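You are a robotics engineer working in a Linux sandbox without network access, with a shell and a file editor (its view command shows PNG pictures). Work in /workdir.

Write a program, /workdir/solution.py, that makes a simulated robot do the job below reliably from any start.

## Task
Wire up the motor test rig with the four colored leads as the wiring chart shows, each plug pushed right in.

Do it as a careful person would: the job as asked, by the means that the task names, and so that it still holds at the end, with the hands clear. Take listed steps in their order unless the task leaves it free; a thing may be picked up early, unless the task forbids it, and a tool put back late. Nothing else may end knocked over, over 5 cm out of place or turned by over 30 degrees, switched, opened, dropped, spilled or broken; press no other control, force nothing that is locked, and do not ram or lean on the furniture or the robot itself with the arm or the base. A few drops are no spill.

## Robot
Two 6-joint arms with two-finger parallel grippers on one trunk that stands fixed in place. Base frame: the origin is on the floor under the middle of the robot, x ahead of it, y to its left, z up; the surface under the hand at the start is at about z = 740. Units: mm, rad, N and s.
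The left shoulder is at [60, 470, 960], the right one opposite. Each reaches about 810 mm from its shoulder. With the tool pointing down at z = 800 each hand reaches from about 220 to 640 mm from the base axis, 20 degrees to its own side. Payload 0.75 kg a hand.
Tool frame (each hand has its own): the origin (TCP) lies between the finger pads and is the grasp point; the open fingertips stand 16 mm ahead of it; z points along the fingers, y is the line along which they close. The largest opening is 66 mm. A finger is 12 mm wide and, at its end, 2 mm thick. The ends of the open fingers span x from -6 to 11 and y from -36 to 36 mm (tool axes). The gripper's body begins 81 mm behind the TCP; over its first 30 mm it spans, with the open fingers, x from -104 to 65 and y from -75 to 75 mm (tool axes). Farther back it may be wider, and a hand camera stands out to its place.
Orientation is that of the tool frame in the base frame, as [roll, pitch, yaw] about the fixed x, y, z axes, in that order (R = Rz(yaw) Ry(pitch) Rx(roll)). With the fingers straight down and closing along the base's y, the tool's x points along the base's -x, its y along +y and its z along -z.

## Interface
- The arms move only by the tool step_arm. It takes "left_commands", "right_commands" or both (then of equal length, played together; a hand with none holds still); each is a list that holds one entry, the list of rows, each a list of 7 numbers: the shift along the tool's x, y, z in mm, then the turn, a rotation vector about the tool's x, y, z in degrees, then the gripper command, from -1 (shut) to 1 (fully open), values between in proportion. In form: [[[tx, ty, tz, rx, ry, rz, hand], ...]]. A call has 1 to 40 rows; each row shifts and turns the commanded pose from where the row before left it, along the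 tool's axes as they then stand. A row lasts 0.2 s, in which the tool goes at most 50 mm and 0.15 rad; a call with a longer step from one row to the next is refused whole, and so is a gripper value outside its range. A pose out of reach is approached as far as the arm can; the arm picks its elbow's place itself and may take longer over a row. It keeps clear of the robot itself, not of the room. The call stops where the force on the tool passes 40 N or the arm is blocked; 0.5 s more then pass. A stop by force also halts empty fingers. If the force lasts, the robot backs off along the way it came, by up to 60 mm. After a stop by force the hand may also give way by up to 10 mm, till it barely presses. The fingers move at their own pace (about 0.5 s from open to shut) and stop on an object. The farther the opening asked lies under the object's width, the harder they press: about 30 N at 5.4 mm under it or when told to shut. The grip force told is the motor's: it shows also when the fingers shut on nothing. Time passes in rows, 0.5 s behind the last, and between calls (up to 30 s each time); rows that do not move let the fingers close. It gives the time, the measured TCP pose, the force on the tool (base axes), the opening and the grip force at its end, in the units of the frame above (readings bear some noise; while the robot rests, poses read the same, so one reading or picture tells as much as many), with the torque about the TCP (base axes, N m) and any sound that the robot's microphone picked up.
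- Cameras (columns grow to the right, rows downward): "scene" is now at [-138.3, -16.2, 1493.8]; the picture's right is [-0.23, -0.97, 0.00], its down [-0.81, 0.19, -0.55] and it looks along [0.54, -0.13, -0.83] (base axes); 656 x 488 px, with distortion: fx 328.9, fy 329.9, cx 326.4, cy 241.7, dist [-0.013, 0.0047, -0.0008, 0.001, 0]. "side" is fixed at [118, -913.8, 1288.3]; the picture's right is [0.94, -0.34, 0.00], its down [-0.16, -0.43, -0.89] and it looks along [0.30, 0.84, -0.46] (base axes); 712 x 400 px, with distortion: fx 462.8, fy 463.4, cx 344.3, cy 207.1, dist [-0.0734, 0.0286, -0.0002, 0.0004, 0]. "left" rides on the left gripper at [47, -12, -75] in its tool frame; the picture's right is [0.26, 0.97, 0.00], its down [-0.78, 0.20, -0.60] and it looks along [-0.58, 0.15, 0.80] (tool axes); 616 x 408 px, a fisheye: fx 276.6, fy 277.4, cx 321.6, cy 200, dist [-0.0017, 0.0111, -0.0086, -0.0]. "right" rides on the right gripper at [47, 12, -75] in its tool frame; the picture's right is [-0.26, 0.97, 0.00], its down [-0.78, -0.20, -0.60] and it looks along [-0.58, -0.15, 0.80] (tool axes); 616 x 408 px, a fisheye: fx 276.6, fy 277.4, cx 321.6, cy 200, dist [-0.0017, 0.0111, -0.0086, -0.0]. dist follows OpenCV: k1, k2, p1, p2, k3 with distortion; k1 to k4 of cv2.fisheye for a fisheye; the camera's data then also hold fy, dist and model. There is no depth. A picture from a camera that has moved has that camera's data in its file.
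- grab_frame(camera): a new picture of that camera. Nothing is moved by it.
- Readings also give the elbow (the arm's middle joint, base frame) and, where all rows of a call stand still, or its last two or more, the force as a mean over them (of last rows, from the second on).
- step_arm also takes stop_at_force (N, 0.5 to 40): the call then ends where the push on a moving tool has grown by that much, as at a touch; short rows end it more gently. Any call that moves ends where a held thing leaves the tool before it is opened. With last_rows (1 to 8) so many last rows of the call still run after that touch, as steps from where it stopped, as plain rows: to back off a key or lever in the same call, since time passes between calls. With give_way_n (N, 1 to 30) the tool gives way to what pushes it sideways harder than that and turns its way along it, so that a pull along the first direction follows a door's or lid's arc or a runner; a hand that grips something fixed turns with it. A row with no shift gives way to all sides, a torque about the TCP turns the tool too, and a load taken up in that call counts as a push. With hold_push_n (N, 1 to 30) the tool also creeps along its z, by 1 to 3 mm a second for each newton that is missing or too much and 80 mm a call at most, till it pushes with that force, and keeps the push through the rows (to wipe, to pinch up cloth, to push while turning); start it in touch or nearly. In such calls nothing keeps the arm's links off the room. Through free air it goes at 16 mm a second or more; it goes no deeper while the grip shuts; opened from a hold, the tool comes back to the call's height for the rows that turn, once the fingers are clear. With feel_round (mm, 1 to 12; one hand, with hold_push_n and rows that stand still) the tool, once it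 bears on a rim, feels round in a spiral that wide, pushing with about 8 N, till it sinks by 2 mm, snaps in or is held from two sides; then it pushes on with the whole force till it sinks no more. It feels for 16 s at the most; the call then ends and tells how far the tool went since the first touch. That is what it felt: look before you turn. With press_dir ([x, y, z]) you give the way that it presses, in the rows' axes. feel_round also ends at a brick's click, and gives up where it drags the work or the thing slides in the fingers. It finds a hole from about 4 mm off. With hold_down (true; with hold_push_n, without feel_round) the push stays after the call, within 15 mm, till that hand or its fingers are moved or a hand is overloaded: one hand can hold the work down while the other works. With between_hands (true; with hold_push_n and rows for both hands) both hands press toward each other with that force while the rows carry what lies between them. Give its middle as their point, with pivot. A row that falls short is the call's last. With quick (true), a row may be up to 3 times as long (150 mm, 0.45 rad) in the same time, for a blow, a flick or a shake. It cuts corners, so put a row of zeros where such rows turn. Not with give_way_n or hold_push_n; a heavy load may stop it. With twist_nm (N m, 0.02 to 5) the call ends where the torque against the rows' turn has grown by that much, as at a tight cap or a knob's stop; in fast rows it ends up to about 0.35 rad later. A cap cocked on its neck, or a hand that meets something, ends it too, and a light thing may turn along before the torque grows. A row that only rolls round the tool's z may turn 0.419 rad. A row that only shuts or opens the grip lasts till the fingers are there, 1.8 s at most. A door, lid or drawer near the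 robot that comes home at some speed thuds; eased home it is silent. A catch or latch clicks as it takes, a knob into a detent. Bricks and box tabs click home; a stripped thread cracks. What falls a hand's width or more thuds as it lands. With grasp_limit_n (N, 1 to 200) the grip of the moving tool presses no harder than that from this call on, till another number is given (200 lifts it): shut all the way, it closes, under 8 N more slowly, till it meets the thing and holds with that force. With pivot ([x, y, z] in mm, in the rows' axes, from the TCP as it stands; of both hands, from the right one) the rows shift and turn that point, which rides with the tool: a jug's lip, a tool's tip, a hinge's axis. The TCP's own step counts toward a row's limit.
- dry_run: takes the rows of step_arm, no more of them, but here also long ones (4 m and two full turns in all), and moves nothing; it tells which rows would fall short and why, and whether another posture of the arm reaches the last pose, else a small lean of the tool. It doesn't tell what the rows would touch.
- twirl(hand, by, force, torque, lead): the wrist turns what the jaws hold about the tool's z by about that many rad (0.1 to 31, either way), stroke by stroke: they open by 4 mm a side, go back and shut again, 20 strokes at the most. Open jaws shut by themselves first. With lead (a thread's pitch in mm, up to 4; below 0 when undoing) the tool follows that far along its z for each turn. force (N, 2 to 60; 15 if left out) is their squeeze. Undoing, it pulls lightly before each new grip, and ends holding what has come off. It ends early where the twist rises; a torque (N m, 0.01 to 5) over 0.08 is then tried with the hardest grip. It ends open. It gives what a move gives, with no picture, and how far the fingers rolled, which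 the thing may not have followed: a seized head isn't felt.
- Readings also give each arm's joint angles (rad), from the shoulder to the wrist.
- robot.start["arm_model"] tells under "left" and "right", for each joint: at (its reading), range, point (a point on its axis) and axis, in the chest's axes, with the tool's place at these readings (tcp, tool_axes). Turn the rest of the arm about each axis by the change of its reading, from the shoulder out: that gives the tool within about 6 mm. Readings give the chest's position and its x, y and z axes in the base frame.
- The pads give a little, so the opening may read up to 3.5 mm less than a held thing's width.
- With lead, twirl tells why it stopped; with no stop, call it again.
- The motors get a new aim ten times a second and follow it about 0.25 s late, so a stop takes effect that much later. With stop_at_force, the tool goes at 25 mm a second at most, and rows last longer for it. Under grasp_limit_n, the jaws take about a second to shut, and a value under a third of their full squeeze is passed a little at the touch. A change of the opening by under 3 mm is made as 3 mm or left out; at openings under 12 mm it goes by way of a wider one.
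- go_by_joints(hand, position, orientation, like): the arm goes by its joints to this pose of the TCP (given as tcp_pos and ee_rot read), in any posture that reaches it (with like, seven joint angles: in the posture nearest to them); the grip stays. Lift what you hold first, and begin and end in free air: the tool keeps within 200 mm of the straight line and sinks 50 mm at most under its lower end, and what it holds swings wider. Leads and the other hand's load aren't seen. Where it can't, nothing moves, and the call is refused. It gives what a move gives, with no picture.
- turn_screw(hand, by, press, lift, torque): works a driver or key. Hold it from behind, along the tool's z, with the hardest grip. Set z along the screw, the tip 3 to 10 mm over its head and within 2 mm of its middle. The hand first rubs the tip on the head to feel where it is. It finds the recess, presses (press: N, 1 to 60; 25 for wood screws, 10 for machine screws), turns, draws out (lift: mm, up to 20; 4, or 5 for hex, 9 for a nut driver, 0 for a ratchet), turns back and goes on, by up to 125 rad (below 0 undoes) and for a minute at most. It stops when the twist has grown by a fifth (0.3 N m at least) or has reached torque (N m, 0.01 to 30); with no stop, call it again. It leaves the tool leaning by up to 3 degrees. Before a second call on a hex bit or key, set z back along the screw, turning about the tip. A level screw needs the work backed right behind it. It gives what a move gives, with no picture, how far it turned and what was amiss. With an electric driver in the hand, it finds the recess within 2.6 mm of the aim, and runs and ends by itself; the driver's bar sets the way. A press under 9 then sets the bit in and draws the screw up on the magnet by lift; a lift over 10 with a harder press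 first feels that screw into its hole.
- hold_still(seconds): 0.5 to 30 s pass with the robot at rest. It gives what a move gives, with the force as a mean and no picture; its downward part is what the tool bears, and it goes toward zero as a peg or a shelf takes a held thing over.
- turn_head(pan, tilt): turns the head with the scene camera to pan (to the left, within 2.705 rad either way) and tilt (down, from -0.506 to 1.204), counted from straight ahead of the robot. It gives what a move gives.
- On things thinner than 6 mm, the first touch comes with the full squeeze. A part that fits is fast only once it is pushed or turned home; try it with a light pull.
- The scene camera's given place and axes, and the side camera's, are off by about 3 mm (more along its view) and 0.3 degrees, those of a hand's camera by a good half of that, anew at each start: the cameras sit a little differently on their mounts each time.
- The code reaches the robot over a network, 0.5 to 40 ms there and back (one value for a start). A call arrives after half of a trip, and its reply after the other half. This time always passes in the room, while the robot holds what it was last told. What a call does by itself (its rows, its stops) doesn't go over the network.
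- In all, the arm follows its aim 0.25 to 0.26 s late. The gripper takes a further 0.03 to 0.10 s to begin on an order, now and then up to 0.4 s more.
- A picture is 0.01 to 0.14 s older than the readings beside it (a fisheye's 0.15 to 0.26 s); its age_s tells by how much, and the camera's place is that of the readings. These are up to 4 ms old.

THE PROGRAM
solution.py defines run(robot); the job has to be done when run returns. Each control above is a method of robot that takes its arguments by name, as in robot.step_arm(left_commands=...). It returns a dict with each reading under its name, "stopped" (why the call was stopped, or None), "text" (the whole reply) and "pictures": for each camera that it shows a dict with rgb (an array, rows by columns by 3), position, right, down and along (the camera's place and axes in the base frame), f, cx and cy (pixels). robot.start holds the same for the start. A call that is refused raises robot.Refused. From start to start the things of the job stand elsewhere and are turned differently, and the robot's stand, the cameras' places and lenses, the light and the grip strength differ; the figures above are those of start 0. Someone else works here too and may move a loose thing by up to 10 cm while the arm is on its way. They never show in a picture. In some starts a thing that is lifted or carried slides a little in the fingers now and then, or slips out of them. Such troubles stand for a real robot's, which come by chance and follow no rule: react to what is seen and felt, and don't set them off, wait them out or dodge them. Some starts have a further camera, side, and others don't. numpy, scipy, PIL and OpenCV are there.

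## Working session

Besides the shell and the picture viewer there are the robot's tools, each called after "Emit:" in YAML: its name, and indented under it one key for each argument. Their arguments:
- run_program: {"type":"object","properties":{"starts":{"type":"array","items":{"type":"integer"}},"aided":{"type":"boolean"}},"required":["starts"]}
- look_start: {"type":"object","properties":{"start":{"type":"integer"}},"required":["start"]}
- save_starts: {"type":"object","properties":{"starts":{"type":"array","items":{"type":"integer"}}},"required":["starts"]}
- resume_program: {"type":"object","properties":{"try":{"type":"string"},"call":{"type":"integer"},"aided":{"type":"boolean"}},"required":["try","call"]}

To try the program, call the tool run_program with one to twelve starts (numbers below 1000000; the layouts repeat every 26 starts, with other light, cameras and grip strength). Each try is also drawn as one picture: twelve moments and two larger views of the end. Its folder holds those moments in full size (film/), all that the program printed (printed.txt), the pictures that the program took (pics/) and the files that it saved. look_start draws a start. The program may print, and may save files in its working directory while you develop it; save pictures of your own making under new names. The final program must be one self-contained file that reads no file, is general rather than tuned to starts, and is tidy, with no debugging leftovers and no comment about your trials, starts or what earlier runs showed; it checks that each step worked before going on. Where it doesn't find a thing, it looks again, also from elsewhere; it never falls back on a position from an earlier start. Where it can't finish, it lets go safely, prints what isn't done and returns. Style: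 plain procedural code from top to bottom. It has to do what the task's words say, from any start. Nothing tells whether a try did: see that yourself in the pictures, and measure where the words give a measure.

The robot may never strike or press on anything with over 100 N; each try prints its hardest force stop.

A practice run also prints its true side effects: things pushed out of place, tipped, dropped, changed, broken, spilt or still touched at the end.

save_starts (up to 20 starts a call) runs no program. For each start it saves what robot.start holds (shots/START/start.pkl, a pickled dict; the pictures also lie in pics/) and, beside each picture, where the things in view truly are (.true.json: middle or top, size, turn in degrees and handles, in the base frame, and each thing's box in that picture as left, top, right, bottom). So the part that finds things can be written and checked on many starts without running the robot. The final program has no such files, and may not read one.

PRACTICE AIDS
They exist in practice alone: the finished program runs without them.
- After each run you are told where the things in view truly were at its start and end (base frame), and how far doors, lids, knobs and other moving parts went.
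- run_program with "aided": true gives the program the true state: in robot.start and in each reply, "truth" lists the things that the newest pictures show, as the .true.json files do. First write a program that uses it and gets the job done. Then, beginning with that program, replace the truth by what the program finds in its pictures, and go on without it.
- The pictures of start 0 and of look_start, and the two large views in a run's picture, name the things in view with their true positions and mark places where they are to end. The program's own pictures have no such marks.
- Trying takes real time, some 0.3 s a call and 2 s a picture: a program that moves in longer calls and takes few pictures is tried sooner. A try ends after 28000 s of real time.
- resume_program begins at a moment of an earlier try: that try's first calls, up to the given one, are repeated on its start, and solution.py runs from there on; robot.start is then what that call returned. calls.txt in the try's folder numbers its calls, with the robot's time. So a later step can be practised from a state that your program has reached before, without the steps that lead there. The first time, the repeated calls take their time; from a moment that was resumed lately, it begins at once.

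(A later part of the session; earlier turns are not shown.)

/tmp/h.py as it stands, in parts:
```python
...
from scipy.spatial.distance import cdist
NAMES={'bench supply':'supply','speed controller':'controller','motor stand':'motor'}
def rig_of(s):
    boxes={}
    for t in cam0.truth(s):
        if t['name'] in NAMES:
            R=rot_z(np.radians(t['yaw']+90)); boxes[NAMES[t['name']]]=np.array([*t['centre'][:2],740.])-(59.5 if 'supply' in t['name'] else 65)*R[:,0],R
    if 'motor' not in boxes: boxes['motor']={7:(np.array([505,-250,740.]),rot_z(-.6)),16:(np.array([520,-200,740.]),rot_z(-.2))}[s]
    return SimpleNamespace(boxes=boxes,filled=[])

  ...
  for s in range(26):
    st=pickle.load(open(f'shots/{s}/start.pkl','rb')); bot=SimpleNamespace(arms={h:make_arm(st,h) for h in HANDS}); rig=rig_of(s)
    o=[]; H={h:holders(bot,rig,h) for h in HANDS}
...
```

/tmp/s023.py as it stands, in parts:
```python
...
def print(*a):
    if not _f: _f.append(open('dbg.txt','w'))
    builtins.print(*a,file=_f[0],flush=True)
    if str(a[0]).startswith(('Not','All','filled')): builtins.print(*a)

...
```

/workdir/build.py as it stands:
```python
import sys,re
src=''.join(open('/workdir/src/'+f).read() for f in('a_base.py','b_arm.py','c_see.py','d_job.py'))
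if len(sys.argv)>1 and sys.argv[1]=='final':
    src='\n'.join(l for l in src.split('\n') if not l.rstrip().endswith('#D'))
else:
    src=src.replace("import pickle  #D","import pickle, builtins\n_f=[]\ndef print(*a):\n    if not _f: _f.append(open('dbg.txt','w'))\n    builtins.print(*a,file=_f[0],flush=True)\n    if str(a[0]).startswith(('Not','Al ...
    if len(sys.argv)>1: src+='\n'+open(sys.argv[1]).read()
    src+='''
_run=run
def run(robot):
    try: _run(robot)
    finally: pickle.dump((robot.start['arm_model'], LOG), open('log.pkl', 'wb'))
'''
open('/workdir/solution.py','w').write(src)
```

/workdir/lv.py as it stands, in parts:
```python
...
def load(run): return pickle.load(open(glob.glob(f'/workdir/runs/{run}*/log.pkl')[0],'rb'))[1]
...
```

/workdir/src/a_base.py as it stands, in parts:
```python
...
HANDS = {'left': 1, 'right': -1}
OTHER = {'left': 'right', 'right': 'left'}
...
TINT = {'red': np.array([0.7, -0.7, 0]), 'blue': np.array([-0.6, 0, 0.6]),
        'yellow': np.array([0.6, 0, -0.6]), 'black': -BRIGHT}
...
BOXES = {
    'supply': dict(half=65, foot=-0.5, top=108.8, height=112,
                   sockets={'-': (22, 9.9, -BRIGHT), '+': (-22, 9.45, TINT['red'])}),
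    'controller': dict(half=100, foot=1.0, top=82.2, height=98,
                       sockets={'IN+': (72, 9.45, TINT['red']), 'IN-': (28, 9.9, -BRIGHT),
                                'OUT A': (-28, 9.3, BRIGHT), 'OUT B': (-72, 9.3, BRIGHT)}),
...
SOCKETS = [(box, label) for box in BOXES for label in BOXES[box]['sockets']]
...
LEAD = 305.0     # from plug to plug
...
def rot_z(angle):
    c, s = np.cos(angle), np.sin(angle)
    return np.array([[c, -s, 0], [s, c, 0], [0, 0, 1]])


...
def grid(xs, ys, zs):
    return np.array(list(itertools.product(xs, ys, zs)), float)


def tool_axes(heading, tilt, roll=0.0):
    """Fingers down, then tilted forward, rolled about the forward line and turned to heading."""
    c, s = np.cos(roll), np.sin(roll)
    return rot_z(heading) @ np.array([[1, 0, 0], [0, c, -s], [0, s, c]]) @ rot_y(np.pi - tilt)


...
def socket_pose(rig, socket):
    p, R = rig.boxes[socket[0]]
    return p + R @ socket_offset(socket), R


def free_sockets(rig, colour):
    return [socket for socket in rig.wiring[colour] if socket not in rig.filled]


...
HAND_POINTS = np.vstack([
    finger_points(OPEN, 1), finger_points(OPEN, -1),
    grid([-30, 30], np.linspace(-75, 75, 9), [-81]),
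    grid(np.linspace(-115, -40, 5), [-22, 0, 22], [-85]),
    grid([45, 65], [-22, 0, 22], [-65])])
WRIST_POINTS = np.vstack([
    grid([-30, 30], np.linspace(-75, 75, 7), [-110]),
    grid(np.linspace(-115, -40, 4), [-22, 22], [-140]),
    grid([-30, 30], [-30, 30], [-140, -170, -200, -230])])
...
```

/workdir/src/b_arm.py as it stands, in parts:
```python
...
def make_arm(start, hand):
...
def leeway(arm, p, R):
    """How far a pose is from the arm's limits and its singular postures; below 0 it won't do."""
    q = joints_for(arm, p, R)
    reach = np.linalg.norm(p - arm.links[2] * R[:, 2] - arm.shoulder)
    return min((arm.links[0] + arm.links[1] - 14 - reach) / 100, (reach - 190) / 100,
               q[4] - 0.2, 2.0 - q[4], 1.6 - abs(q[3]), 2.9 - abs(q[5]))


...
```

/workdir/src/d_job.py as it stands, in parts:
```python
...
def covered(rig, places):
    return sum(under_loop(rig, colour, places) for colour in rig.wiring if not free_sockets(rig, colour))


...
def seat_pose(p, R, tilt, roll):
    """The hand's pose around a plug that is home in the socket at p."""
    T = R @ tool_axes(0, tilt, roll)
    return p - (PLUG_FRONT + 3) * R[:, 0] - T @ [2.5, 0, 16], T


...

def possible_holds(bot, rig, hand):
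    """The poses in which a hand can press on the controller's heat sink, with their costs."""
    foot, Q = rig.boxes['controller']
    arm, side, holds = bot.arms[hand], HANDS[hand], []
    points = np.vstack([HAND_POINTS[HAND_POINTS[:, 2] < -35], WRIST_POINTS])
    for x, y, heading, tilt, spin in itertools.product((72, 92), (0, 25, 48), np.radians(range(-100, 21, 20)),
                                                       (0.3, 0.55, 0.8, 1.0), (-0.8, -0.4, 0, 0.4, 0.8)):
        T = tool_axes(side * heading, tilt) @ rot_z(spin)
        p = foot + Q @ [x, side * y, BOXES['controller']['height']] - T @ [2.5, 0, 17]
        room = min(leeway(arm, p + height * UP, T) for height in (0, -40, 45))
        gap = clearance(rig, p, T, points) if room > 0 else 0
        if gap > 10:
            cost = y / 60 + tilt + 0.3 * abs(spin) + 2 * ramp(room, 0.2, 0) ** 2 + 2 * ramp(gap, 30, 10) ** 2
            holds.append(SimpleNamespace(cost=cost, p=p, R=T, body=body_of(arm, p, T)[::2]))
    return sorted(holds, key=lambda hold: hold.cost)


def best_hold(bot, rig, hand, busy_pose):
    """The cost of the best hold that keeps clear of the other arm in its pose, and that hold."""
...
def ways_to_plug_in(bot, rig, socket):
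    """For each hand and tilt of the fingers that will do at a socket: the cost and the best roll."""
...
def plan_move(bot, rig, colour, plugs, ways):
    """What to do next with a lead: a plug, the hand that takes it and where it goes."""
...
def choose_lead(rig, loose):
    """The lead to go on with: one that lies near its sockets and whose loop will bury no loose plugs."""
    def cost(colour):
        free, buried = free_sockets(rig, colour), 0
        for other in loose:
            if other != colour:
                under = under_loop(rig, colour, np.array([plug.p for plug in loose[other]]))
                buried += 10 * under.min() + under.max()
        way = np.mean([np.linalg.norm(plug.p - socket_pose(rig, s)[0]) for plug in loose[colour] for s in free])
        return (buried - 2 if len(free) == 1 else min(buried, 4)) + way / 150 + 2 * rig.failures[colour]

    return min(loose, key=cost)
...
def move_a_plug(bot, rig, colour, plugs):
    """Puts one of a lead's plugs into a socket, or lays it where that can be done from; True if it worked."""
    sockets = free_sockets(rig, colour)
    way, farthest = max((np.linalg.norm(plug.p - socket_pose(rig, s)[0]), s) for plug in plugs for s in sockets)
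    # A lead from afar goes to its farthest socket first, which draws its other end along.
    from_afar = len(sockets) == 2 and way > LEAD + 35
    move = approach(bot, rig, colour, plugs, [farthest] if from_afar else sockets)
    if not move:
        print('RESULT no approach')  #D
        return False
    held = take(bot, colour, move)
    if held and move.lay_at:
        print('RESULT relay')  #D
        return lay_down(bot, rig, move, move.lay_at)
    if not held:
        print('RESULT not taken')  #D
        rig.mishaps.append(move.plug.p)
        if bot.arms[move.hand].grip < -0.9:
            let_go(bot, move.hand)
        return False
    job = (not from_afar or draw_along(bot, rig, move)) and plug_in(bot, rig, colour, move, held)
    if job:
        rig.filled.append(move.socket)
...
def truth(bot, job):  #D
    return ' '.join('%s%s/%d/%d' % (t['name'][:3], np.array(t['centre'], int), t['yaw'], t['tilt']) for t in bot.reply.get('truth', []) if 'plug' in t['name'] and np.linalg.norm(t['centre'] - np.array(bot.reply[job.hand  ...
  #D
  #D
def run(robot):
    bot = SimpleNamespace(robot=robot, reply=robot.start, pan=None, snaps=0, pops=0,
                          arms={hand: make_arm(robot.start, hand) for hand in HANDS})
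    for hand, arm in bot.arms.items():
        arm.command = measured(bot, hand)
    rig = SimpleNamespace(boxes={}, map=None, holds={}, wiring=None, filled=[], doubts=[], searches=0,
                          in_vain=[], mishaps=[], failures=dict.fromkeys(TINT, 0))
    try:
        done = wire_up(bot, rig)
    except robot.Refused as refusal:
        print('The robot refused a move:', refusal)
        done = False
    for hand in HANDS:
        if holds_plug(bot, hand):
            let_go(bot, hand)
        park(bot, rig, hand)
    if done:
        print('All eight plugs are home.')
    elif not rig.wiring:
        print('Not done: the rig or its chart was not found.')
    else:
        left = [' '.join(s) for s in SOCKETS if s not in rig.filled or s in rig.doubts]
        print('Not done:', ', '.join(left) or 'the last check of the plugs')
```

```bash
cd /workdir && cat > plan_test.py <<'E'
import sys,time; sys.path.insert(0,'/tmp')
from h import *
import builtins
W={'red':[SOCKETS[1],SOCKETS[2]],'black':[SOCKETS[0],SOCKETS[3]],'yellow':[SOCKETS[4],SOCKETS[7]],'blue':[SOCKETS[5],SOCKETS[6]]}
def go(s):
    st=pickle.load(open(f'shots/{s}/start.pkl','rb')); bot=SimpleNamespace(arms={h:make_arm(st,h) for h in HANDS}); rig=rig_of(s)
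    rig.wiring=W; rig.holds={}; rig.mishaps=[]; rig.failures=dict.fromkeys(TINT,0); c0=rig.boxes['controller'][0]
    places=np.stack(np.meshgrid(np.arange(170,640,2.),np.arange(-600,600,2.),[745.5],indexing='ij'),-1)[:,:,0]
    cl=(places[...,0]<222)|(abs(places[...,1]-c0[1])>380)
    for n,(p,R) in rig.boxes.items():
        l=(places-p)@R; cl|=(l[...,0]>-4)&(abs(l[...,1])<BOXES[n]['half']+4)
    rig.map=SimpleNamespace(places=places,clutter=cl*1.,lane=max(272,c0[0]-215))
    loose={c:[SimpleNamespace(p=np.array(t['centre'],float),heading=np.radians(t['yaw']+90)) for t in cam0.truth(s) if t['name']==c+' plug'] for c in W}
    o=[]; t0=time.time()
    def drag(tail,to,L=LEAD):
        d=tail.p-to; d[2]=0; n=np.linalg.norm(d)
        if n>L: tail.p=np.r_[(to+d/n*L)[:2],745.5]; tail.heading=np.arctan2(d[1],d[0])
    for _ in range(14):
        loose={c:p for c,p in loose.items() if p}
        if not loose: break
        c=choose_lead(rig,loose); plugs=loose[c]; sockets=free_sockets(rig,c)
        way,far=max((np.linalg.norm(q.p-socket_pose(rig,k)[0]),k) for q in plugs for k in sockets); afar=len(sockets)==2 and way>LEAD+35
        m=plan_move(bot,rig,c,plugs,{k:ways_to_plug_in(bot,rig,k) for k in ([far] if afar else sockets)})
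        if not m: o.append(c[:3]+':NONE'); rig.failures[c]+=1; continue
        rest=[q for q in plugs if q is not m.plug]; cov='!' if covered(rig,m.plug.p)>.5 else ''
        if m.lay_at: path=[m.plug.p,m.lay_at.p]; loose[c]=rest+[m.lay_at]; o.append(f'{c[:3]}{cov}>{m.hand[0]}'+'b'*m.backward+'(%d,%d,%d)'%(*m.lay_at.p[:2],np.degrees(m.lay_at.heading)))
        else:
            p,R=socket_pose(rig,m.socket); path=[m.plug.p]+([np.array([rig.map.lane,c0[1]+LEAD*np.sign(p[1]-c0[1]),800])] if afar else [])+[p-15*R[:,0]]
            h=''
            if m.socket[0]=='controller':
                hc,hold=best_hold(bot,rig,OTHER[m.hand],seat_pose(p,R,m.tilt,m.roll)); h='H%.0f'%hc if hold else 'U'
            o.append(f'{m.socket[1].replace("OUT ","")}{cov}:{m.hand[0]}{m.cost:.0f}{h}'); loose[c]=rest; rig.filled.append(m.socket)
        for a,b in zip(path,path[1:]):
            for x in np.linspace(a,b,30):
                for q in rest: drag(q,x)
    builtins.print(s,'%d'%c0[1],' '.join(o),'%.0fs'%(time.time()-t0),flush=True)
for s in map(int,sys.argv[1:]): go(s)
E
export OMP_NUM_THREADS=1; (python plan_test.py $(seq 0 12) > /tmp/p1 2>&1 &  python plan_test.py $(seq 13 25) >/tmp/p2 2>&1; wait); cat /tmp/p1 /tmp/p2
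```

```text
0 -95 B:r8U M1:r2 M2:r2 A:r4U IN+:l2H1 +:r4 bla>r(330,0,29) -:l1 IN-:r5U 3s
1 -84 IN+:l1H1 +:r2 B:r2H4 M1:r1 bla>rb(270,0,29) -:l1 IN-:l3H2 yel>l(310,-80,-90) M2:r2 A:r4U 3s
2 -5 B:r1H2 M1:r1 IN+:l2H2 +:l4 yel>l(390,-20,-29) M2:r1 A:r2H3 bla>r(390,20,29) -:l1 IN-:l3H5 3s
3 1 B:r2H2 M1:r1 IN+:l1H2 +:l2 yel>l(390,-20,-29) M2:r1 A:r2H4 bla>r(370,20,29) -:l1 IN-:l2H2 3s
4 -90 M1:r4 B:r3H5 +:l2 IN+:l1H1 M2:r1 A:r4U bla>r(310,0,29) -:l1 IN-:r4U 3s
5 -7 IN+:l1H2 +:l2 bla>r(390,20,29) B:r1H2 M1:r2 -:l1 IN-:l2H4 yel>l(390,-20,-29) M2:r1 A:r2H3 5s
6 -51 B:r4H5 M1:r1 M2:r2 A:r4U +:l3 red!>r(430,-40,-29) IN+:l2H2 bla>r(430,0,0) -:l1 IN-:l4H3 4s
7 -42 M1:r1 B:r3H6 red>r(470,0,0) IN+:l1H2 +:l2 yel>l(410,-40,-29) M2:r1 A:r4U bla>r(330,0,29) -:l1 IN-:l3H2 4s
8 11 B:r5H2 M1:r1 IN+:l2H3 +:l2 bla>r(390,20,29) -:l1 IN-:l3H6 yel>l(410,0,0) M2:r1 A!:r2H3 3s
9 55 B:r1H1 M1:r1 IN+:l3H2 +:l4 yel>l(290,0,-29) M2:r1 A:r2H2 bla>rb(290,0,29) -:l2 IN-:l2H2 3s
10 39 M1:r1 B:r1H1 IN+:l2H3 +:l2 yel>l(390,-20,-29) M2:r1 A:r2H3 bla>r(410,40,29) -:l1 IN-:l4U 3s
11 -3 IN+:l1H2 +:l2 B:r1H2 M1:r1 bla>r(390,20,29) -:l1 IN-:l2H3 yel>l(390,-20,-29) M2:r1 A:r2H4 3s
12 -98 IN+:l2H1 +:r3 B:r8U M1:r1 yel>l(350,-20,-29) M2:r1 A:r4U bla!>r(350,0,29) -:l1 IN-:r5U 3s
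13 -49 IN+:l1H2 +:l2 bla>r(390,-20,0) M1:r1 B!:r1H2 -:l1 IN-:l3H2 yel>l(330,-20,-29) M2:r1 A:r2H3 4s
14 0 B:r1H2 M1:r1 yel>l(430,0,0) IN+:l2H3 +:l2 M2:r1 A:r2H4 bla>r(430,0,0) -:l2 IN-:l4U 4s
15 1 B:r2H3 M1:r1 IN+:l2H3 +:l2 bla>r(330,0,29) -:l1 IN-:l3H6 yel>l(390,-20,-29) M2:r1 A:r4H5 4s
16 0 IN+:l2H3 +:l3 bla>r(430,0,0) B:r2H3 M1:r1 -:l1 IN-:l3H5 yel>l(390,-20,-29) M2:r1 A:r3H5 3s
17 -58 IN+:l2H2 +:l2 bla>r(410,-40,0) B:r2H4 M1:r1 -:l1 IN-:l5H4 yel>l(330,0,-29) M2:r1 A:r4U 3s
18 46 B:r1H1 M1:r1 yel>l(430,20,0) IN+:l3H4 +:l3 M2:r1 A:r2H2 bla>r(410,60,29) -:l1 IN-:l4U 3s
19 102 M1:r1 B:r2H1 IN+:l8U +:l3 yel>l(370,-20,-29) M2:r1 A:l7U -:l2 IN-:l4U 2s
20 9 B:r1H2 M1:r1 IN+:l2H2 +:l2 yel>l(390,-20,-29) M2:r1 A:r2H3 bla>r(390,20,29) -:l1 IN-:l2H4 3s
21 -62 M1:r1 B:r8U red>r(470,-20,0) IN+:l3H2 +:l2 M2:r1 A:r4U bla>r(370,20,29) -:l1 bla>r(410,-60,-29) IN-:r4U 5s
22 2 IN+:l1H2 +:l2 M1:r2 B:r1H2 yel>l(390,-20,-29) bla>r(390,20,29) -:l1 IN-:l2H2 M2:r1 A:r2H3 4s
23 50 IN+:l3H6 +:l3 B:r4H2 M1:r1 bla>r(430,0,0) -:l1 IN-:l4U yel>l(430,0,0) M2:r1 A:r4H2 4s
24 52 IN+:l5H8 +:l3 B:r2H2 M1:r1 bla>r(390,20,29) -:l1 IN-:l4U yel>l(430,20,0) M2:r1 A:r5H2 3s
25 -15 IN+:l2H3 +:l2 M1:r1 B:r2H2 bla>r(390,20,29) -:l1 IN-:l2H4 yel>l(330,0,-29) M2:r1 A:r2H3 3s
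```

```bash
cd /workdir && cat > ed.py <<'E'
def sub(f,a,b):
    s=open('/workdir/src/'+f).read(); assert s.count(a)==1,(f,a,s.count(a)); open('/workdir/src/'+f,'w').write(s.replace(a,b))
def cut(f,a,b,new):
    s=open('/workdir/src/'+f).read(); i=s.index(a); j=s.index(b,i); open('/workdir/src/'+f,'w').write(s[:i]+new+s[j:])
E
python - <<'E'
from ed import *
cut('d_job.py','def possible_holds','        room = min(leeway(arm, p + height','''def possible_holds(bot, rig, hand):
    """The poses in which a hand can press on the controller's heat sink or lid, with their costs."""
    foot, Q = rig.boxes['controller']
    arm, side, holds = bot.arms[hand], HANDS[hand], []
    points = np.vstack([HAND_POINTS[HAND_POINTS[:, 2] < -35], WRIST_POINTS])
    spots = np.vstack([grid([72, 92], [0, 25, 48], [BOXES['controller']['height']]),
                       grid([28], [25, 50, 72], [BOXES['controller']['top']])])
    for (x, y, z), heading, tilt, spin in itertools.product(spots, np.radians(range(-90, 16, 15)),
                                                            (0.3, 0.55, 0.75, 0.9, 1.0), (-0.8, -0.4, 0, 0.4, 0.8)):
        T = tool_axes(side * heading, tilt) @ rot_z(spin)
        p = foot + Q @ [x, side * y, z] - T @ [2.5, 0, 17]
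''')
sub('d_job.py',"for height in (0, -40, 45))","for height in (0, -20, 45))")
sub('d_job.py',"""        return (buried - 2 if len(free) == 1 else min(buried, 4)) + way / 150 + 2 * rig.failures[colour]
""","""        order = (buried - 2 if len(free) == 1 else min(buried, 4)) - 5 * (colour == rig.relayed)
        return order + way / 150 + 2 * rig.failures[colour]
""")
sub('d_job.py',"""        print('RESULT relay')  #D
""","""        print('RESULT relay')  #D
        rig.relayed = colour
""")
sub('d_job.py',"""    sockets = free_sockets(rig, colour)
    way, farthest""","""    sockets, rig.relayed = free_sockets(rig, colour), None
    way, farthest""")
sub('d_job.py',"in_vain=[], mishaps=[],","in_vain=[], mishaps=[], relayed=None,")
s=open('plan_test.py').read()
s=s.replace("rig.mishaps=[];","rig.mishaps=[]; rig.relayed=None;").replace("        rest=[q","        rig.relayed=c if m.lay_at else None\n        rest=[q")
open('plan_test.py','w').write(s)
E
export OMP_NUM_THREADS=1; (python plan_test.py 0 1 4 5 6 7 8 10 12 > /tmp/p1 2>&1 &  python plan_test.py 13 14 16 17 19 21 22 23 24 >/tmp/p2 2>&1; wait); cat /tmp/p1 /tmp/p2
```

```text
0 -95 B:r3H6 M1:r2 M2:r2 A:r4U IN+:l2H1 +:r4 bla>r(330,0,29) -:l1 IN-:r5U 7s
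1 -84 IN+:l1H1 +:r2 B:r2H4 M1:r1 bla>rb(270,0,29) -:l1 IN-:l3H2 yel>l(310,-80,-90) M2:r2 A:r4U 4s
4 -90 M1:r4 B:r3H4 +:l2 IN+:l2H1 M2:r1 A:r4U bla>r(310,0,29) -:l1 IN-:r4U 5s
5 -7 IN+:l1H2 +:l2 bla>r(390,20,29) -:l1 IN-:l2H4 B:r1H2 M1:r2 yel>l(390,-20,-29) M2:r1 A:r2H3 8s
6 -51 B:r3H6 M1:r1 M2:r2 A:r4U IN+:l3H2 red!>r(490,0,0) +:l2 bla>r(430,0,0) -:l1 IN-:l4H3 5s
7 -42 M1:r1 B:r3H5 red>r(470,0,0) IN+:l1H1 +:l2 yel>l(410,-40,-29) M2:r1 A:r4U bla>r(330,0,29) -:l1 IN-:l3H2 5s
8 11 B:r5H2 M1:r1 IN+:l2H3 +:l2 bla>r(390,20,29) -:l1 IN-:l3H6 yel>l(410,0,0) M2:r1 A!:r2H2 5s
10 39 M1:r1 B:r1H1 IN+:l2H3 +:l2 yel>l(390,-20,-29) M2:r1 A:r2H2 bla>r(410,40,29) -:l1 IN-:l4U 6s
12 -98 IN+:l2H1 +:r3 B:r3H5 M1:r1 yel>l(350,-20,-29) M2:r1 A:r4U bla!>r(350,0,29) -:l1 IN-:r5U 4s
13 -49 IN+:l1H1 +:l2 bla>r(390,-20,0) -:l1 IN-:l3H2 M1:r1 B!:r1H2 yel>l(330,-20,-29) M2:r1 A:r2H3 6s
14 0 B:r1H2 M1:r1 yel>l(430,0,0) M2:r1 A:r2H4 IN+:l2H3 +:l2 bla>r(430,0,0) -:l2 IN-:l3H7 7s
16 0 IN+:l2H3 +:l3 bla>r(430,0,0) -:l1 IN-:l2H4 B:r1H2 M1:r1 yel>l(390,-20,-29) M2:r1 A:r3H5 6s
17 -58 IN+:l2H3 +:l2 bla>r(410,-40,0) -:l1 IN-:l5H3 B:r3H4 M1:r1 yel>l(330,0,-29) M2:r1 A:r4U 5s
19 102 M1:r1 B:r2H1 IN+:l2H4 +:l3 yel>l(370,-20,-29) M2:r1 A:l7U -:l2 IN-:l4U 3s
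21 -62 M1:r1 B:r3H6 red>r(470,-20,0) IN+:l3H2 +:l2 M2:r1 A:r4U bla>r(370,20,29) -:l1 bla>r(410,-60,-29) IN-:r4U 6s
22 2 IN+:l1H2 +:l2 M1:r2 B:r1H2 yel>l(390,-20,-29) M2:r1 A:r2H3 bla>r(390,20,29) -:l1 IN-:l2H2 7s
23 50 IN+:l2H4 +:l3 B:r4H2 M1:r1 bla>r(430,0,0) -:l1 IN-:l4U yel>l(430,0,0) M2:r1 A:r4H2 7s
24 52 IN+:l4H7 +:l3 B:r2H2 M1:r1 bla>r(390,20,29) -:l1 IN-:l4U yel>l(430,20,0) M2:r1 A:r5H2 4s
```

```bash
cd /workdir && python build.py && python -c "import solution"
```

```text
(no output)
```

Emit:
run_program:
  starts: [0,1,5,7,9,13,19,21]
  aided: true

```text
start 0: the program ran to its end; ended at 1123 s after 729 calls; force stops 0; side effects: none; picture: runs/031_start0/film.png
truly, at the start (base frame, mm): red lead middle [295.0, -43.0, 744.0]; red plug middle [400.0, 11.0, 745.0], turned -85.0 degrees; red plug middle [407.0, -79.0, 745.0], turned -85.0 degrees; black lead middle [343.0, -412.0, 743.0]; black plug middle [441.0, -349.0, 745.0], turned -80.0 degrees; black plug middle [458.0, -437.0, 745.0], turned -80.0 degrees; yellow lead middle [312.0, 26.0, 743.0]; yellow plug middle [426.0, 53.0, 745.0], turned -99.0 degrees; yellow plug middle [412.0, -36.0, 745.0], turned -99.0 degrees; blue lead middle [359.0, -179.0, 743.0]; blue plug middle [459.0, -117.0, 745.0], turned -81.0 degrees; blue plug middle [473.0, -206.0, 745.0], turned -81.0 degrees; bench supply middle [590.0, 99.0, 796.0], turned -89.0 degrees; speed controller middle [584.0, -95.0, 789.0], turned -90.0 degrees; motor stand middle [630.0, -294.0, 806.0], turned -84.0 degrees; distance sensor middle [468.0, 375.0, 763.0], turned -90.0 degrees
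truly, at the end (base frame, mm): red lead middle [481.0, -26.0, 746.0]; red plug middle [509.0, -192.0, 747.0], turned -177.0 degrees; red plug middle [443.0, -11.0, 748.0], turned 53.0 degrees; black lead middle [343.0, -412.0, 743.0]; black plug middle [441.0, -349.0, 745.0], turned -80.0 degrees; black plug middle [458.0, -437.0, 745.0], turned -80.0 degrees; yellow lead middle [474.0, -279.0, 758.0]; yellow plug middle [476.0, -162.0, 747.0], turned -107.0 degrees; yellow plug middle [622.0, -349.0, 780.0], turned -78.0 degrees; blue lead middle [480.0, -283.0, 760.0]; blue plug middle [543.0, -193.0, 780.0], turned -78.0 degrees; blue plug middle [611.0, -307.0, 780.0], turned -78.0 degrees; rover controller middle [339.0, 403.0, 749.0], turned -98.0 degrees; gear motor middle [338.0, 498.0, 751.0], turned -175.0 degrees; distance sensor middle [468.0, 375.0, 763.0], turned -90.0 degrees; lithium cell middle [474.0, 432.0, 755.0], turned -90.0 degrees
Not done: supply -, supply +, controller IN+, controller IN-, controller OUT A

start 1: the program ran to its end; ended at 611 s after 447 calls; force stops 0; side effects: none; picture: runs/031_start1/film.png
truly, at the start (base frame, mm): red lead middle [283.0, -22.0, 743.0]; red plug middle [373.0, 52.0, 745.0], turned -73.0 degrees; red plug middle [399.0, -34.0, 745.0], turned -73.0 degrees; black lead middle [298.0, -318.0, 743.0]; black plug middle [406.0, -272.0, 745.0], turned -89.0 degrees; black plug middle [406.0, -362.0, 745.0], turned -89.0 degrees; yellow lead middle [287.0, 221.0, 743.0]; yellow plug middle [404.0, 234.0, 745.0], turned -106.0 degrees; yellow plug middle [379.0, 148.0, 745.0], turned -106.0 degrees; blue lead middle [262.0, -165.0, 743.0]; blue plug middle [379.0, -151.0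, 745.0], turned -106.0 degrees; blue plug middle [354.0, -238.0, 745.0], turned -106.0 degrees; bench supply middle [519.0, 104.0, 796.0], turned -91.0 degrees; speed controller middle [534.0, -88.0, 789.0], turned -93.0 degrees; motor stand middle [555.0, -300.0, 806.0], turned -93.0 degrees; distance sensor middle [418.0, 375.0, 763.0], turned -90.0 degrees
truly, at the end (base frame, mm): red lead middle [372.0, -21.0, 745.0]; red plug middle [314.0, 61.0, 745.0], turned 15.0 degrees; red plug middle [399.0, -85.0, 746.0], turned -129.0 degrees; black lead middle [273.0, 78.0, 763.0]; black plug middle [373.0, 92.0, 747.0], turned 115.0 degrees; black plug middle [261.0, -28.0, 746.0], turned -11.0 degrees; yellow lead middle [287.0, 221.0, 743.0]; yellow plug middle [404.0, 234.0, 745.0], turned -106.0 degrees; yellow plug middle [379.0, 148.0, 745.0], turned -106.0 degrees; blue lead middle [318.0, -113.0, 743.0]; blue plug middle [388.0, -188.0, 746.0], turned -158.0 degrees; blue plug middle [365.0, -216.0, 745.0], turned -142.0 degrees; rover controller middle [289.0, 403.0, 749.0], turned -98.0 degrees; gear motor middle [288.0, 498.0, 751.0], turned -175.0 degrees; distance sensor middle [418.0, 375.0, 763.0], turned -90.0 degrees; lithium cell middle [424.0, 432.0, 755.0], turned -90.0 degrees
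Not done: supply -, supply +, controller IN+, controller IN-, controller OUT A, controller OUT B, motor M1, motor M2

start 5: the program ran to its end; ended at 734 s after 538 calls; force stops 1, the hardest at 40 N; side effects: none; picture: runs/031_start5/film.png
truly, at the start (base frame, mm): red lead middle [250.0, 49.0, 743.0]; red plug middle [356.0, 100.0, 745.0], turned -87.0 degrees; red plug middle [361.0, 10.0, 745.0], turned -87.0 degrees; black lead middle [267.0, -264.0, 743.0]; black plug middle [335.0, -169.0, 745.0], turned -59.0 degrees; black plug middle [383.0, -245.0, 745.0], turned -58.0 degrees; yellow lead middle [257.0, 212.0, 743.0]; yellow plug middle [357.0, 274.0, 745.0], turned -81.0 degrees; yellow plug middle [371.0, 185.0, 745.0], turned -81.0 degrees; blue lead middle [295.0, -176.0, 744.0]; blue plug middle [379.0, -94.0, 745.0], turned -68.0 degrees; blue plug middle [412.0, -178.0, 745.0], turned -68.0 degrees; motor stand middle [557.0, -219.0, 806.0], turned -104.0 degrees; speed controller middle [525.0, -15.0, 789.0], turned -97.0 degrees; bench supply middle [530.0, 197.0, 796.0], turned -95.0 degrees
truly, at the end (base frame, mm): red lead middle [313.0, 62.0, 744.0]; red plug middle [392.0, 144.0, 745.0], turned 141.0 degrees; red plug middle [340.0, -56.0, 748.0], turned 14.0 degrees; black lead middle [331.0, 141.0, 754.0]; black plug middle [474.0, 225.0, 780.0], turned -96.0 degrees; black plug middle [264.0, -31.0, 745.0], turned 159.0 degrees; yellow lead middle [342.0, -176.0, 746.0]; yellow plug middle [334.0, -10.0, 751.0], turned -3.0 degrees; yellow plug middle [474.0, -222.0, 746.0], turned -69.0 degrees; blue lead middle [250.0, 31.0, 745.0]; blue plug middle [323.0, -50.0, 745.0], turned -148.0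 degrees; blue plug middle [312.0, -55.0, 747.0], turned -143.0 degrees; rover controller middle [289.0, 503.0, 749.0], turned -98.0 degrees; distance sensor middle [418.0, 475.0, 763.0], turned -90.0 degrees; lithium cell middle [424.0, 532.0, 755.0], turned -90.0 degrees; gear motor middle [288.0, 598.0, 751.0], turned -175.0 degrees
truly, parts that move: motor pinion turns from 0 (shut) to 360 (open) degrees: 0 at the start, 0 to 0 on the way, 0 at the end
Not done: supply +, controller IN+, controller IN-, controller OUT A, controller OUT B, motor M1, motor M2

start 7: the program ran to its end; ended at 932 s after 621 calls; force stops 0; side effects: none; picture: runs/031_start7/film.png
truly, at the start (base frame, mm): red lead middle [325.0, -36.0, 743.0]; red plug middle [409.0, 46.0, 745.0], turned -68.0 degrees; red plug middle [442.0, -38.0, 745.0], turned -68.0 degrees; black lead middle [359.0, -257.0, 744.0]; black plug middle [474.0, -284.0, 745.0], turned -125.0 degrees; black plug middle [421.0, -357.0, 745.0], turned -126.0 degrees; yellow lead middle [361.0, 251.0, 743.0]; yellow plug middle [478.0, 266.0, 745.0], turned -105.0 degrees; yellow plug middle [455.0, 179.0, 745.0], turned -105.0 degrees; blue lead middle [367.0, -181.0, 743.0]; blue plug middle [479.0, -144.0, 745.0], turned -94.0 degrees; blue plug middle [470.0, -233.0, 746.0], turned -95.0 degrees; bench supply middle [597.0, 157.0, 796.0], turned -89.0 degrees; speed controller middle [606.0, -52.0, 789.0], turned -98.0 degrees; distance sensor middle [468.0, 425.0, 763.0], turned -90.0 degrees; rover controller middle [339.0, 453.0, 749.0], turned -98.0 degrees
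truly, at the end (base frame, mm): red lead middle [432.0, 38.0, 746.0]; red plug middle [533.0, 60.0, 757.0], turned -97.0 degrees; red plug middle [526.0, 68.0, 745.0], turned -47.0 degrees; black lead middle [392.0, -230.0, 743.0]; black plug middle [476.0, -285.0, 745.0], turned -158.0 degrees; black plug middle [423.0, -356.0, 745.0], turned -148.0 degrees; yellow lead middle [426.0, -233.0, 754.0]; yellow plug middle [318.0, -99.0, 746.0], turned 31.0 degrees; yellow plug middle [585.0, -290.0, 780.0], turned -124.0 degrees; blue lead middle [477.0, -186.0, 760.0]; blue plug middle [532.0, -118.0, 780.0], turned -93.0 degrees; blue plug middle [609.0, -254.0, 780.0], turned -124.0 degrees; rover controller middle [339.0, 453.0, 749.0], turned -98.0 degrees; gear motor middle [338.0, 548.0, 751.0], turned -175.0 degrees; distance sensor middle [468.0, 425.0, 763.0], turned -90.0 degrees; lithium cell middle [474.0, 482.0, 755.0], turned -90.0 degrees
truly, parts that move: motor pinion turns from 0 (shut) to 360 (open) degrees: 0 at the start, 0 to 0 on the way, 0 at the end
Not done: supply -, supply +, controller IN+, controller IN-, controller OUT A

start 9: the program ran to its end; ended at 809 s after 559 calls; force stops 0; side effects: none; picture: runs/031_start9/film.png
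truly, at the start (base frame, mm): red lead middle [248.0, 163.0, 743.0]; red plug middle [365.0, 148.0, 745.0], turned -120.0 degrees; red plug middle [320.0, 70.0, 745.0], turned -120.0 degrees; black lead middle [244.0, -226.0, 743.0]; black plug middle [340.0, -159.0, 745.0], turned -78.0 degrees; black plug middle [359.0, -247.0, 745.0], turned -78.0 degrees; yellow lead middle [241.0, 303.0, 743.0]; yellow plug middle [358.0, 296.0, 745.0], turned -116.0 degrees; yellow plug middle [319.0, 215.0, 745.0], turned -116.0 degrees; blue lead middle [253.0, -16.0, 743.0]; blue plug middle [370.0, -30.0, 745.0], turned -120.0 degrees; blue plug middle [325.0, -108.0, 745.0], turned -120.0 degrees; bench supply middle [515.0, 250.0, 796.0], turned -97.0 degrees; motor stand middle [516.0, -170.0, 806.0], turned -104.0 degrees; speed controller middle [514.0, 52.0, 789.0], turned -93.0 degrees; distance sensor middle [368.0, 525.0, 763.0], turned -90.0 degrees
truly, at the end (base frame, mm): red lead middle [328.0, 150.0, 753.0]; red plug middle [401.0, 90.0, 746.0], turned 98.0 degrees; red plug middle [460.0, 212.0, 779.0], turned 94.0 degrees; black lead middle [246.0, -221.0, 743.0]; black plug middle [337.0, -129.0, 745.0], turned -63.0 degrees; black plug middle [359.0, -247.0, 745.0], turned -78.0 degrees; yellow lead middle [303.0, -69.0, 747.0]; yellow plug middle [297.0, 113.0, 746.0], turned -8.0 degrees; yellow plug middle [421.0, -192.0, 746.0], turned -110.0 degrees; blue lead middle [292.0, 27.0, 746.0]; blue plug middle [376.0, 106.0, 746.0], turned -65.0 degrees; blue plug middle [387.0, 61.0, 745.0], turned -43.0 degrees; red thumb nut middle [384.0, -558.0, 837.0], turned -90.0 degrees; distance sensor middle [368.0, 525.0, 763.0], turned -90.0 degrees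; rover controller middle [239.0, 553.0, 749.0], turned -98.0 degrees; motor pinion middle [384.0, -588.0, 781.0], turned to 0.0 degrees (shut 0.0, open 360.0)
truly, parts that move: motor pinion turns from 0 (shut) to 360 (open) degrees: 0 at the start, 0 to 0 on the way, 0 at the end
Not done: supply -, supply +, controller IN-, controller OUT A, controller OUT B, motor M1, motor M2

start 13: the program ran to its end; ended at 513 s after 376 calls; force stops 0; side effects: none; picture: runs/031_start13/film.png
truly, at the start (base frame, mm): red lead middle [242.0, -18.0, 744.0]; red plug middle [329.0, 53.0, 745.0], turned -70.0 degrees; red plug middle [359.0, -12.0, 745.0], turned -67.0 degrees; black lead middle [262.0, -164.0, 743.0]; black plug middle [370.0, -119.0, 745.0], turned -90.0 degrees; black plug middle [370.0, -209.0, 745.0], turned -90.0 degrees; yellow lead middle [293.0, 205.0, 743.0]; yellow plug middle [403.0, 247.0, 745.0], turned -92.0 degrees; yellow plug middle [400.0, 157.0, 745.0], turned -92.0 degrees; blue lead middle [278.0, -24.0, 743.0]; blue plug middle [394.0, 8.0, 745.0], turned -97.0 degrees; blue plug middle [376.0, -85.0, 745.0], turned -96.0 degrees; bench supply middle [526.0, 162.0, 796.0], turned -85.0 degrees; speed controller middle [536.0, -42.0, 789.0], turned -83.0 degrees; motor stand middle [548.0, -251.0, 806.0], turned -108.0 degrees; distance sensor middle [418.0, 425.0, 763.0], turned -90.0 degrees
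truly, at the end (base frame, mm): red lead middle [328.0, 0.0, 746.0]; red plug middle [408.0, 121.0, 745.0], turned -49.0 degrees; red plug middle [436.0, -80.0, 748.0], turned -111.0 degrees; black lead middle [339.0, 46.0, 746.0]; black plug middle [468.0, 171.0, 746.0], turned -54.0 degrees; black plug middle [318.0, -109.0, 746.0], turned -153.0 degrees; yellow lead middle [326.0, 61.0, 748.0]; yellow plug middle [368.0, -36.0, 746.0], turned -168.0 degrees; yellow plug middle [418.0, 45.0, 747.0], turned -81.0 degrees; blue lead middle [337.0, -38.0, 743.0]; blue plug middle [452.0, -53.0, 746.0], turned -69.0 degrees; blue plug middle [388.0, -116.0, 745.0], turned -130.0 degrees; rover controller middle [289.0, 453.0, 749.0], turned -98.0 degrees; distance sensor middle [418.0, 425.0, 763.0], turned -90.0 degrees; gear motor middle [288.0, 548.0, 751.0], turned -175.0 degrees; lithium cell middle [424.0, 482.0, 755.0], turned -90.0 degrees
truly, parts that move: motor pinion turns from 0 (shut) to 360 (open) degrees: 0 at the start, 0 to 0 on the way, 0 at the end
Not done: supply -, supply +, controller IN+, controller IN-, controller OUT A, controller OUT B, motor M1, motor M2

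start 19: the program ran to its end; ended at 537 s after 376 calls; force stops 0; side effects: none; picture: runs/031_start19/film.png
truly, at the start (base frame, mm): red lead middle [341.0, 180.0, 743.0]; red plug middle [446.0, 232.0, 745.0], turned -86.0 degrees; red plug middle [452.0, 143.0, 745.0], turned -86.0 degrees; black lead middle [264.0, -73.0, 743.0]; black plug middle [350.0, 6.0, 745.0], turned -69.0 degrees; black plug middle [381.0, -77.0, 746.0], turned -71.0 degrees; yellow lead middle [360.0, 333.0, 743.0]; yellow plug middle [475.0, 359.0, 745.0], turned -100.0 degrees; yellow plug middle [459.0, 270.0, 745.0], turned -100.0 degrees; blue lead middle [374.0, -116.0, 743.0]; blue plug middle [429.0, -12.0, 745.0], turned -51.0 degrees; blue plug middle [486.0, -82.0, 745.0], turned -51.0 degrees; bench supply middle [611.0, 304.0, 796.0], turned -100.0 degrees; speed controller middle [599.0, 102.0, 789.0], turned -90.0 degrees; distance sensor middle [468.0, 575.0, 763.0], turned -90.0 degrees; motor stand middle [614.0, -114.0, 806.0], turned -94.0 degrees
truly, at the end (base frame, mm): red lead middle [435.0, 201.0, 743.0]; red plug middle [502.0, 258.0, 745.0], turned -91.0 degrees; red plug middle [571.0, 200.0, 745.0], turned -78.0 degrees; black lead middle [266.0, -75.0, 742.0]; black plug middle [350.0, 6.0, 745.0], turned -69.0 degrees; black plug middle [385.0, -79.0, 746.0], turned -69.0 degrees; yellow lead middle [360.0, 333.0, 743.0]; yellow plug middle [475.0, 359.0, 745.0], turned -100.0 degrees; yellow plug middle [460.0, 270.0, 745.0], turned -99.0 degrees; blue lead middle [362.0, -127.0, 743.0]; blue plug middle [429.0, -8.0, 745.0], turned -39.0 degrees; blue plug middle [451.0, -99.0, 745.0], turned -49.0 degrees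; red thumb nut middle [484.0, -508.0, 837.0], turned -90.0 degrees; motor pinion middle [484.0, -538.0, 781.0], turned to 0.0 degrees (shut 0.0, open 360.0); rover controller middle [339.0, 603.0, 749.0], turned -98.0 degrees; bridge bar middle [484.0, -610.0, 826.0], turned -90.0 degrees
truly, parts that move: motor pinion turns from 0 (shut) to 360 (open) degrees: 0 at the start, 0 to 0 on the way, 0 at the end
Not done: supply -, supply +, controller IN+, controller IN-, controller OUT A, controller OUT B, motor M1, motor M2

start 21: the program ran to its end; ended at 615 s after 464 calls; force stops 1, the hardest at 40 N; side effects: none; picture: runs/031_start21/film.png
truly, at the start (base frame, mm): red lead middle [348.0, -7.0, 745.0]; red plug middle [440.0, 61.0, 745.0], turned -76.0 degrees; red plug middle [463.0, -26.0, 745.0], turned -76.0 degrees; black lead middle [316.0, -364.0, 743.0]; black plug middle [396.0, -278.0, 745.0], turned -65.0 degrees; black plug middle [434.0, -360.0, 745.0], turned -65.0 degrees; yellow lead middle [250.0, 90.0, 742.0]; yellow plug middle [363.0, 121.0, 745.0], turned -97.0 degrees; yellow plug middle [352.0, 32.0, 745.0], turned -97.0 degrees; blue lead middle [325.0, -168.0, 743.0]; blue plug middle [421.0, -100.0, 745.0], turned -77.0 degrees; blue plug middle [440.0, -188.0, 745.0], turned -77.0 degrees; bench supply middle [585.0, 158.0, 796.0], turned -74.0 degrees; motor stand middle [585.0, -284.0, 806.0], turned -112.0 degrees; speed controller middle [621.0, -59.0, 789.0], turned -87.0 degrees
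truly, at the end (base frame, mm): red lead middle [354.0, -25.0, 743.0]; red plug middle [457.0, 59.0, 745.0], turned -59.0 degrees; red plug middle [459.0, -68.0, 745.0], turned -90.0 degrees; black lead middle [316.0, -364.0, 743.0]; black plug middle [396.0, -278.0, 745.0], turned -65.0 degrees; black plug middle [434.0, -360.0, 745.0], turned -65.0 degrees; yellow lead middle [250.0, 90.0, 742.0]; yellow plug middle [363.0, 121.0, 745.0], turned -97.0 degrees; yellow plug middle [352.0, 32.0, 745.0], turned -97.0 degrees; blue lead middle [405.0, -227.0, 744.0]; blue plug middle [508.0, -224.0, 747.0], turned -108.0 degrees; blue plug middle [496.0, -195.0, 745.0], turned -52.0 degrees; rover controller middle [339.0, 453.0, 749.0], turned -98.0 degrees; gear motor middle [338.0, 548.0, 751.0], turned -175.0 degrees; distance sensor middle [468.0, 425.0, 763.0], turned -90.0 degrees; lithium cell middle [474.0, 482.0, 755.0], turned -90.0 degrees
truly, parts that move: motor pinion turns from 0 (shut) to 360 (open) degrees: 0 at the start, 0 to 0 on the way, 0 at the end
Not done: supply -, supply +, controller IN+, controller IN-, controller OUT A, controller OUT B, motor M1, motor M2
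```

```bash
cd /workdir; grep -v "table" runs/031_start1/dbg.txt | cut -c1-170 | head -70; grep -h RESULT runs/031*/dbg.txt | sort | uniq -c
```

```text
 box supply [460.  108.1 740. ] -1 0.92
 box controller [470.3 -79.7 740. ] -3 0.92
 box motor [ 491.8 -289.8  740. ] -3 0.96
   chart [(15, 'black', 2.01), (23, 'red', 0.71), (44, 'red', 0.63), (52, 'black', 1.85), (64, 'yellow', 0.4), (72, 'blue', 0.67), (93, 'blue', 0.5), (101, 'yellow', 0.44
== red 6 [(array([400., -30.]), 20, 1.12), (array([372.,  54.]), 20, 1.09)]
 plan left [372.   54.  745.5] 20 tilt 0.45 False IN+ 0 1.4
   down [-0.2 -2.3 -5.1] -8.0 [-1.  -2.5  5.7] 2.3
   grip 9.9 32.5 [ 0.1 -2.5 -5.1]
   box IN+ [ 1.9 -6.8  2.1] [-0.3 -1.8  0.6] 0.92
   socket moved [-2.4 -0.5  1.2] 1.0 tip [-35.1  -1.   26.6] 0.76 5.7 at [-63.3  -9.6   7.8]
   socket moved [-1.5  1.5 -0.1] 0.98 tip [-35.1  -1.   26.6] 0.87 1.3 at [-18.4  -2.   -0.8]
   socket moved [ 0.3 -0.1 -0.2] 0.98 tip [-35.1  -1.   26.6] 0.93 1.4 at [-8.7 -0.   0.6]
     in (0, 0) -0.9:-1 1.5:-1 3.0:1 5.5:-1 [ 5.5  0.2 -0.6] red[446 -11 784]/-92/81
     enter 4 [7.2 0.1 2.2] [-5.6 -0.2  2.4] red[448 -11 786]/-92/77
     enter 5 [ 8.1 -0.   4.5] [-10.7   6.3  -2.4] red[448 -12 788]/-91/74
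   down [1.  1.5 4.3] 1.0 [-9.3 -5.4  6.6] -1.5
   hold 1.4 64 [1.4 1.4 4.3] [-2.1 -0.1 23.8] 0.55
     push 7 [11.4  0.1 11.9] [-15.   10.9  -2.6] red[450 -12 793]/-91/63
     push 8 [16.7  1.3 21.3] [-12.4   8.5  -3.1] red[453 -11 798]/-91/48
     push 9 [35.7 15.1 20.4] [-3.2  4.4 -1.7] red[465   1 794]/-90/15
   box IN+ [ 1.7 -6.6  2. ] [-0.1 -0.3  0.6] 0.75
   check IN+ gap -3.9 0.15
RESULT doubt IN+
== inspect ('controller', 'IN+') 110
   box IN+ [ 1.6 -6.6  2.4] [-0.  -1.2  0.7] 0.94
   check IN+ gap -3.8 0.16
   box IN+ [ 2.4 -8.   0.9] [-0.7 -1.   0.2] 0.98
   check IN+ gap -4.2 0.2
== blue 123 [(array([ 356., -234.]), -20, 1.14), (array([ 380., -148.]), -20, 1.11)]
 plan right [ 380.  -148.   745.5] -20 tilt 0.45 False OUT B 0 2.3
   down [ 1.9  1.7 -3.5] -10.5 [-5.9 -7.8 12.9] 2.4
   grip 9.9 32.7 [ 2.1  2.9 -3.5]
   box OUT B [ -5.6 -11.6  -2.9] [ 1.2 -0.4 -4.6] 0.92
   socket moved [ 3.9 -9.  -0.2] 1.0 tip [-33.8  -1.8  31.3] 0.77 8.2 at [-70.9  15.9   3.9]
   socket moved [-0.9  5.2  1.6] 0.85 tip [-33.8  -1.8  31.3] 0.83 1.8 at [-18.1  -6.5  -2.3]
   socket moved [-0.5  1.   0.1] 0.78 tip [-33.8  -1.8  31.3] 0.88 1.5 at [-7.3 -1.6 -0.7]
     in (0, 0) -0.4:3 0.3:2 1.9:0 4.1:-0 [ 4.1 -0.4  0.7] blu[ 435 -155  784]/-94/86
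     enter 4 [ 4.  -0.2  0.9] [-7.  -1.9 -2.9] blu[ 435 -154  784]/-95/86
     enter 5 [ 4.  -0.4  1. ] [-6.3 -3.1 -5.6] blu[ 435 -154  784]/-95/86
     enter 6 [ 4.9 -0.8  1.5] [-7.2 -2.1 -2.4] blu[ 436 -155  785]/-95/86
     enter 7 [ 6.3 -0.9  3.2] [-9.1 -4.3 -1.8] blu[ 437 -155  786]/-96/86
     enter 7 [ 8.  -0.6  5.4] [-8.8 -3.1 -2. ] blu[ 439 -155  788]/-96/86
   down [-0.2 -1.4  2.8] 1.0 [-4.6  5.4  3.7] 0.5
   hold 3.1 61 [ 0.2 -1.   2.5] [-3.1  3.3 23.4] 0.75
     push 7 [8.4 0.3 8.2] [-11.6  -5.4  -2.4] blu[ 440 -154  791]/-97/86
     push 8 [ 8.7  0.5 10. ] [-10.5  -2.1  -0.8] blu[ 440 -153  793]/-97/84
     push 9 [ 9.   0.2 12.6] [-10.4  -4.1  -2.2] blu[ 440 -153  794]/-98/81
     push 10 [ 9.9  0.6 15. ] [-14.4  -5.3  -1.9] blu[ 440 -153  796]/-99/78
     push 12 [11.2  0.9 18.3] [-17.6  -5.6  -0.7] blu[ 441 -152  799]/-99/73
     push 14 [13.8  0.7 23.8] [-19.5  -5.9   1.7] blu[ 442 -152  802]/-101/66
     push 16 [25.7 -1.  37.4] [-11.2  -4.3   3.7] blu[ 449 -153  812]/-101/41
     push 18 [42.5 -9.2 47.5] [-9.3 -5.5 -1.9] blu[ 460 -162  819]/-101/15
   box OUT B [ -1.4 -14.6  -2.7] [ 1.2 -0.6 -3. ] 0.97
   check OUT B gap 11.5 0.0
RESULT doubt OUT B
 box controller [472.6 -82.4 740. ] -1 0.93
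== inspect ('controller', 'OUT B') 248
   box OUT B [ -6.3 -10.6  -3.2] [ 1.4 -0.2 -4.5] 0.97
   check OUT B gap 9.5 0.0
   box OUT B [ -5.6 -10.7  -4. ] [ 1.7  0.1 -4.3] 0.9
   check OUT B gap 11.5 0.0
== red 259 [(array([392., -20.]), 30, 1.16), (array([404., -54.]), -20, 1.09)]
 plan left [404.  -54.  745.5] -20 tilt 0.45 False IN+ 0 1.0
   down [-0.2  0.1 -9.5] -10.5 [-3.5  5.8  4.5] 1.5
   grip 9.9 32.9 [ 0.8 -0.3 -9.7]
   box IN+ [ 1.5 -6.5  2.2] [-0.1 -1.8  0.7] 0.91
   socket moved [-2.2 -0.5  1. ] 1.0 tip [-37.6  -0.9  23.9] 0.74 8.8 at [-62.5 -10.   12.2]
   strained
RESULT not in True
   down [ -0.5   0.  -13.2] -10.5 [-1.5  2.9  1.9] 2.0
      2 RESULT doubt +
      3 RESULT doubt -
     12 RESULT doubt IN+
      7 RESULT doubt M1
      9 RESULT doubt M2
      1 RESULT doubt OUT A
      4 RESULT doubt OUT B
      1 RESULT in IN+
      2 RESULT in M1
      2 RESULT in M2
      2 RESULT in OUT B
      1 RESULT no approach
     11 RESULT not in True
      4 RESULT not taken
     15 RESULT relay
```

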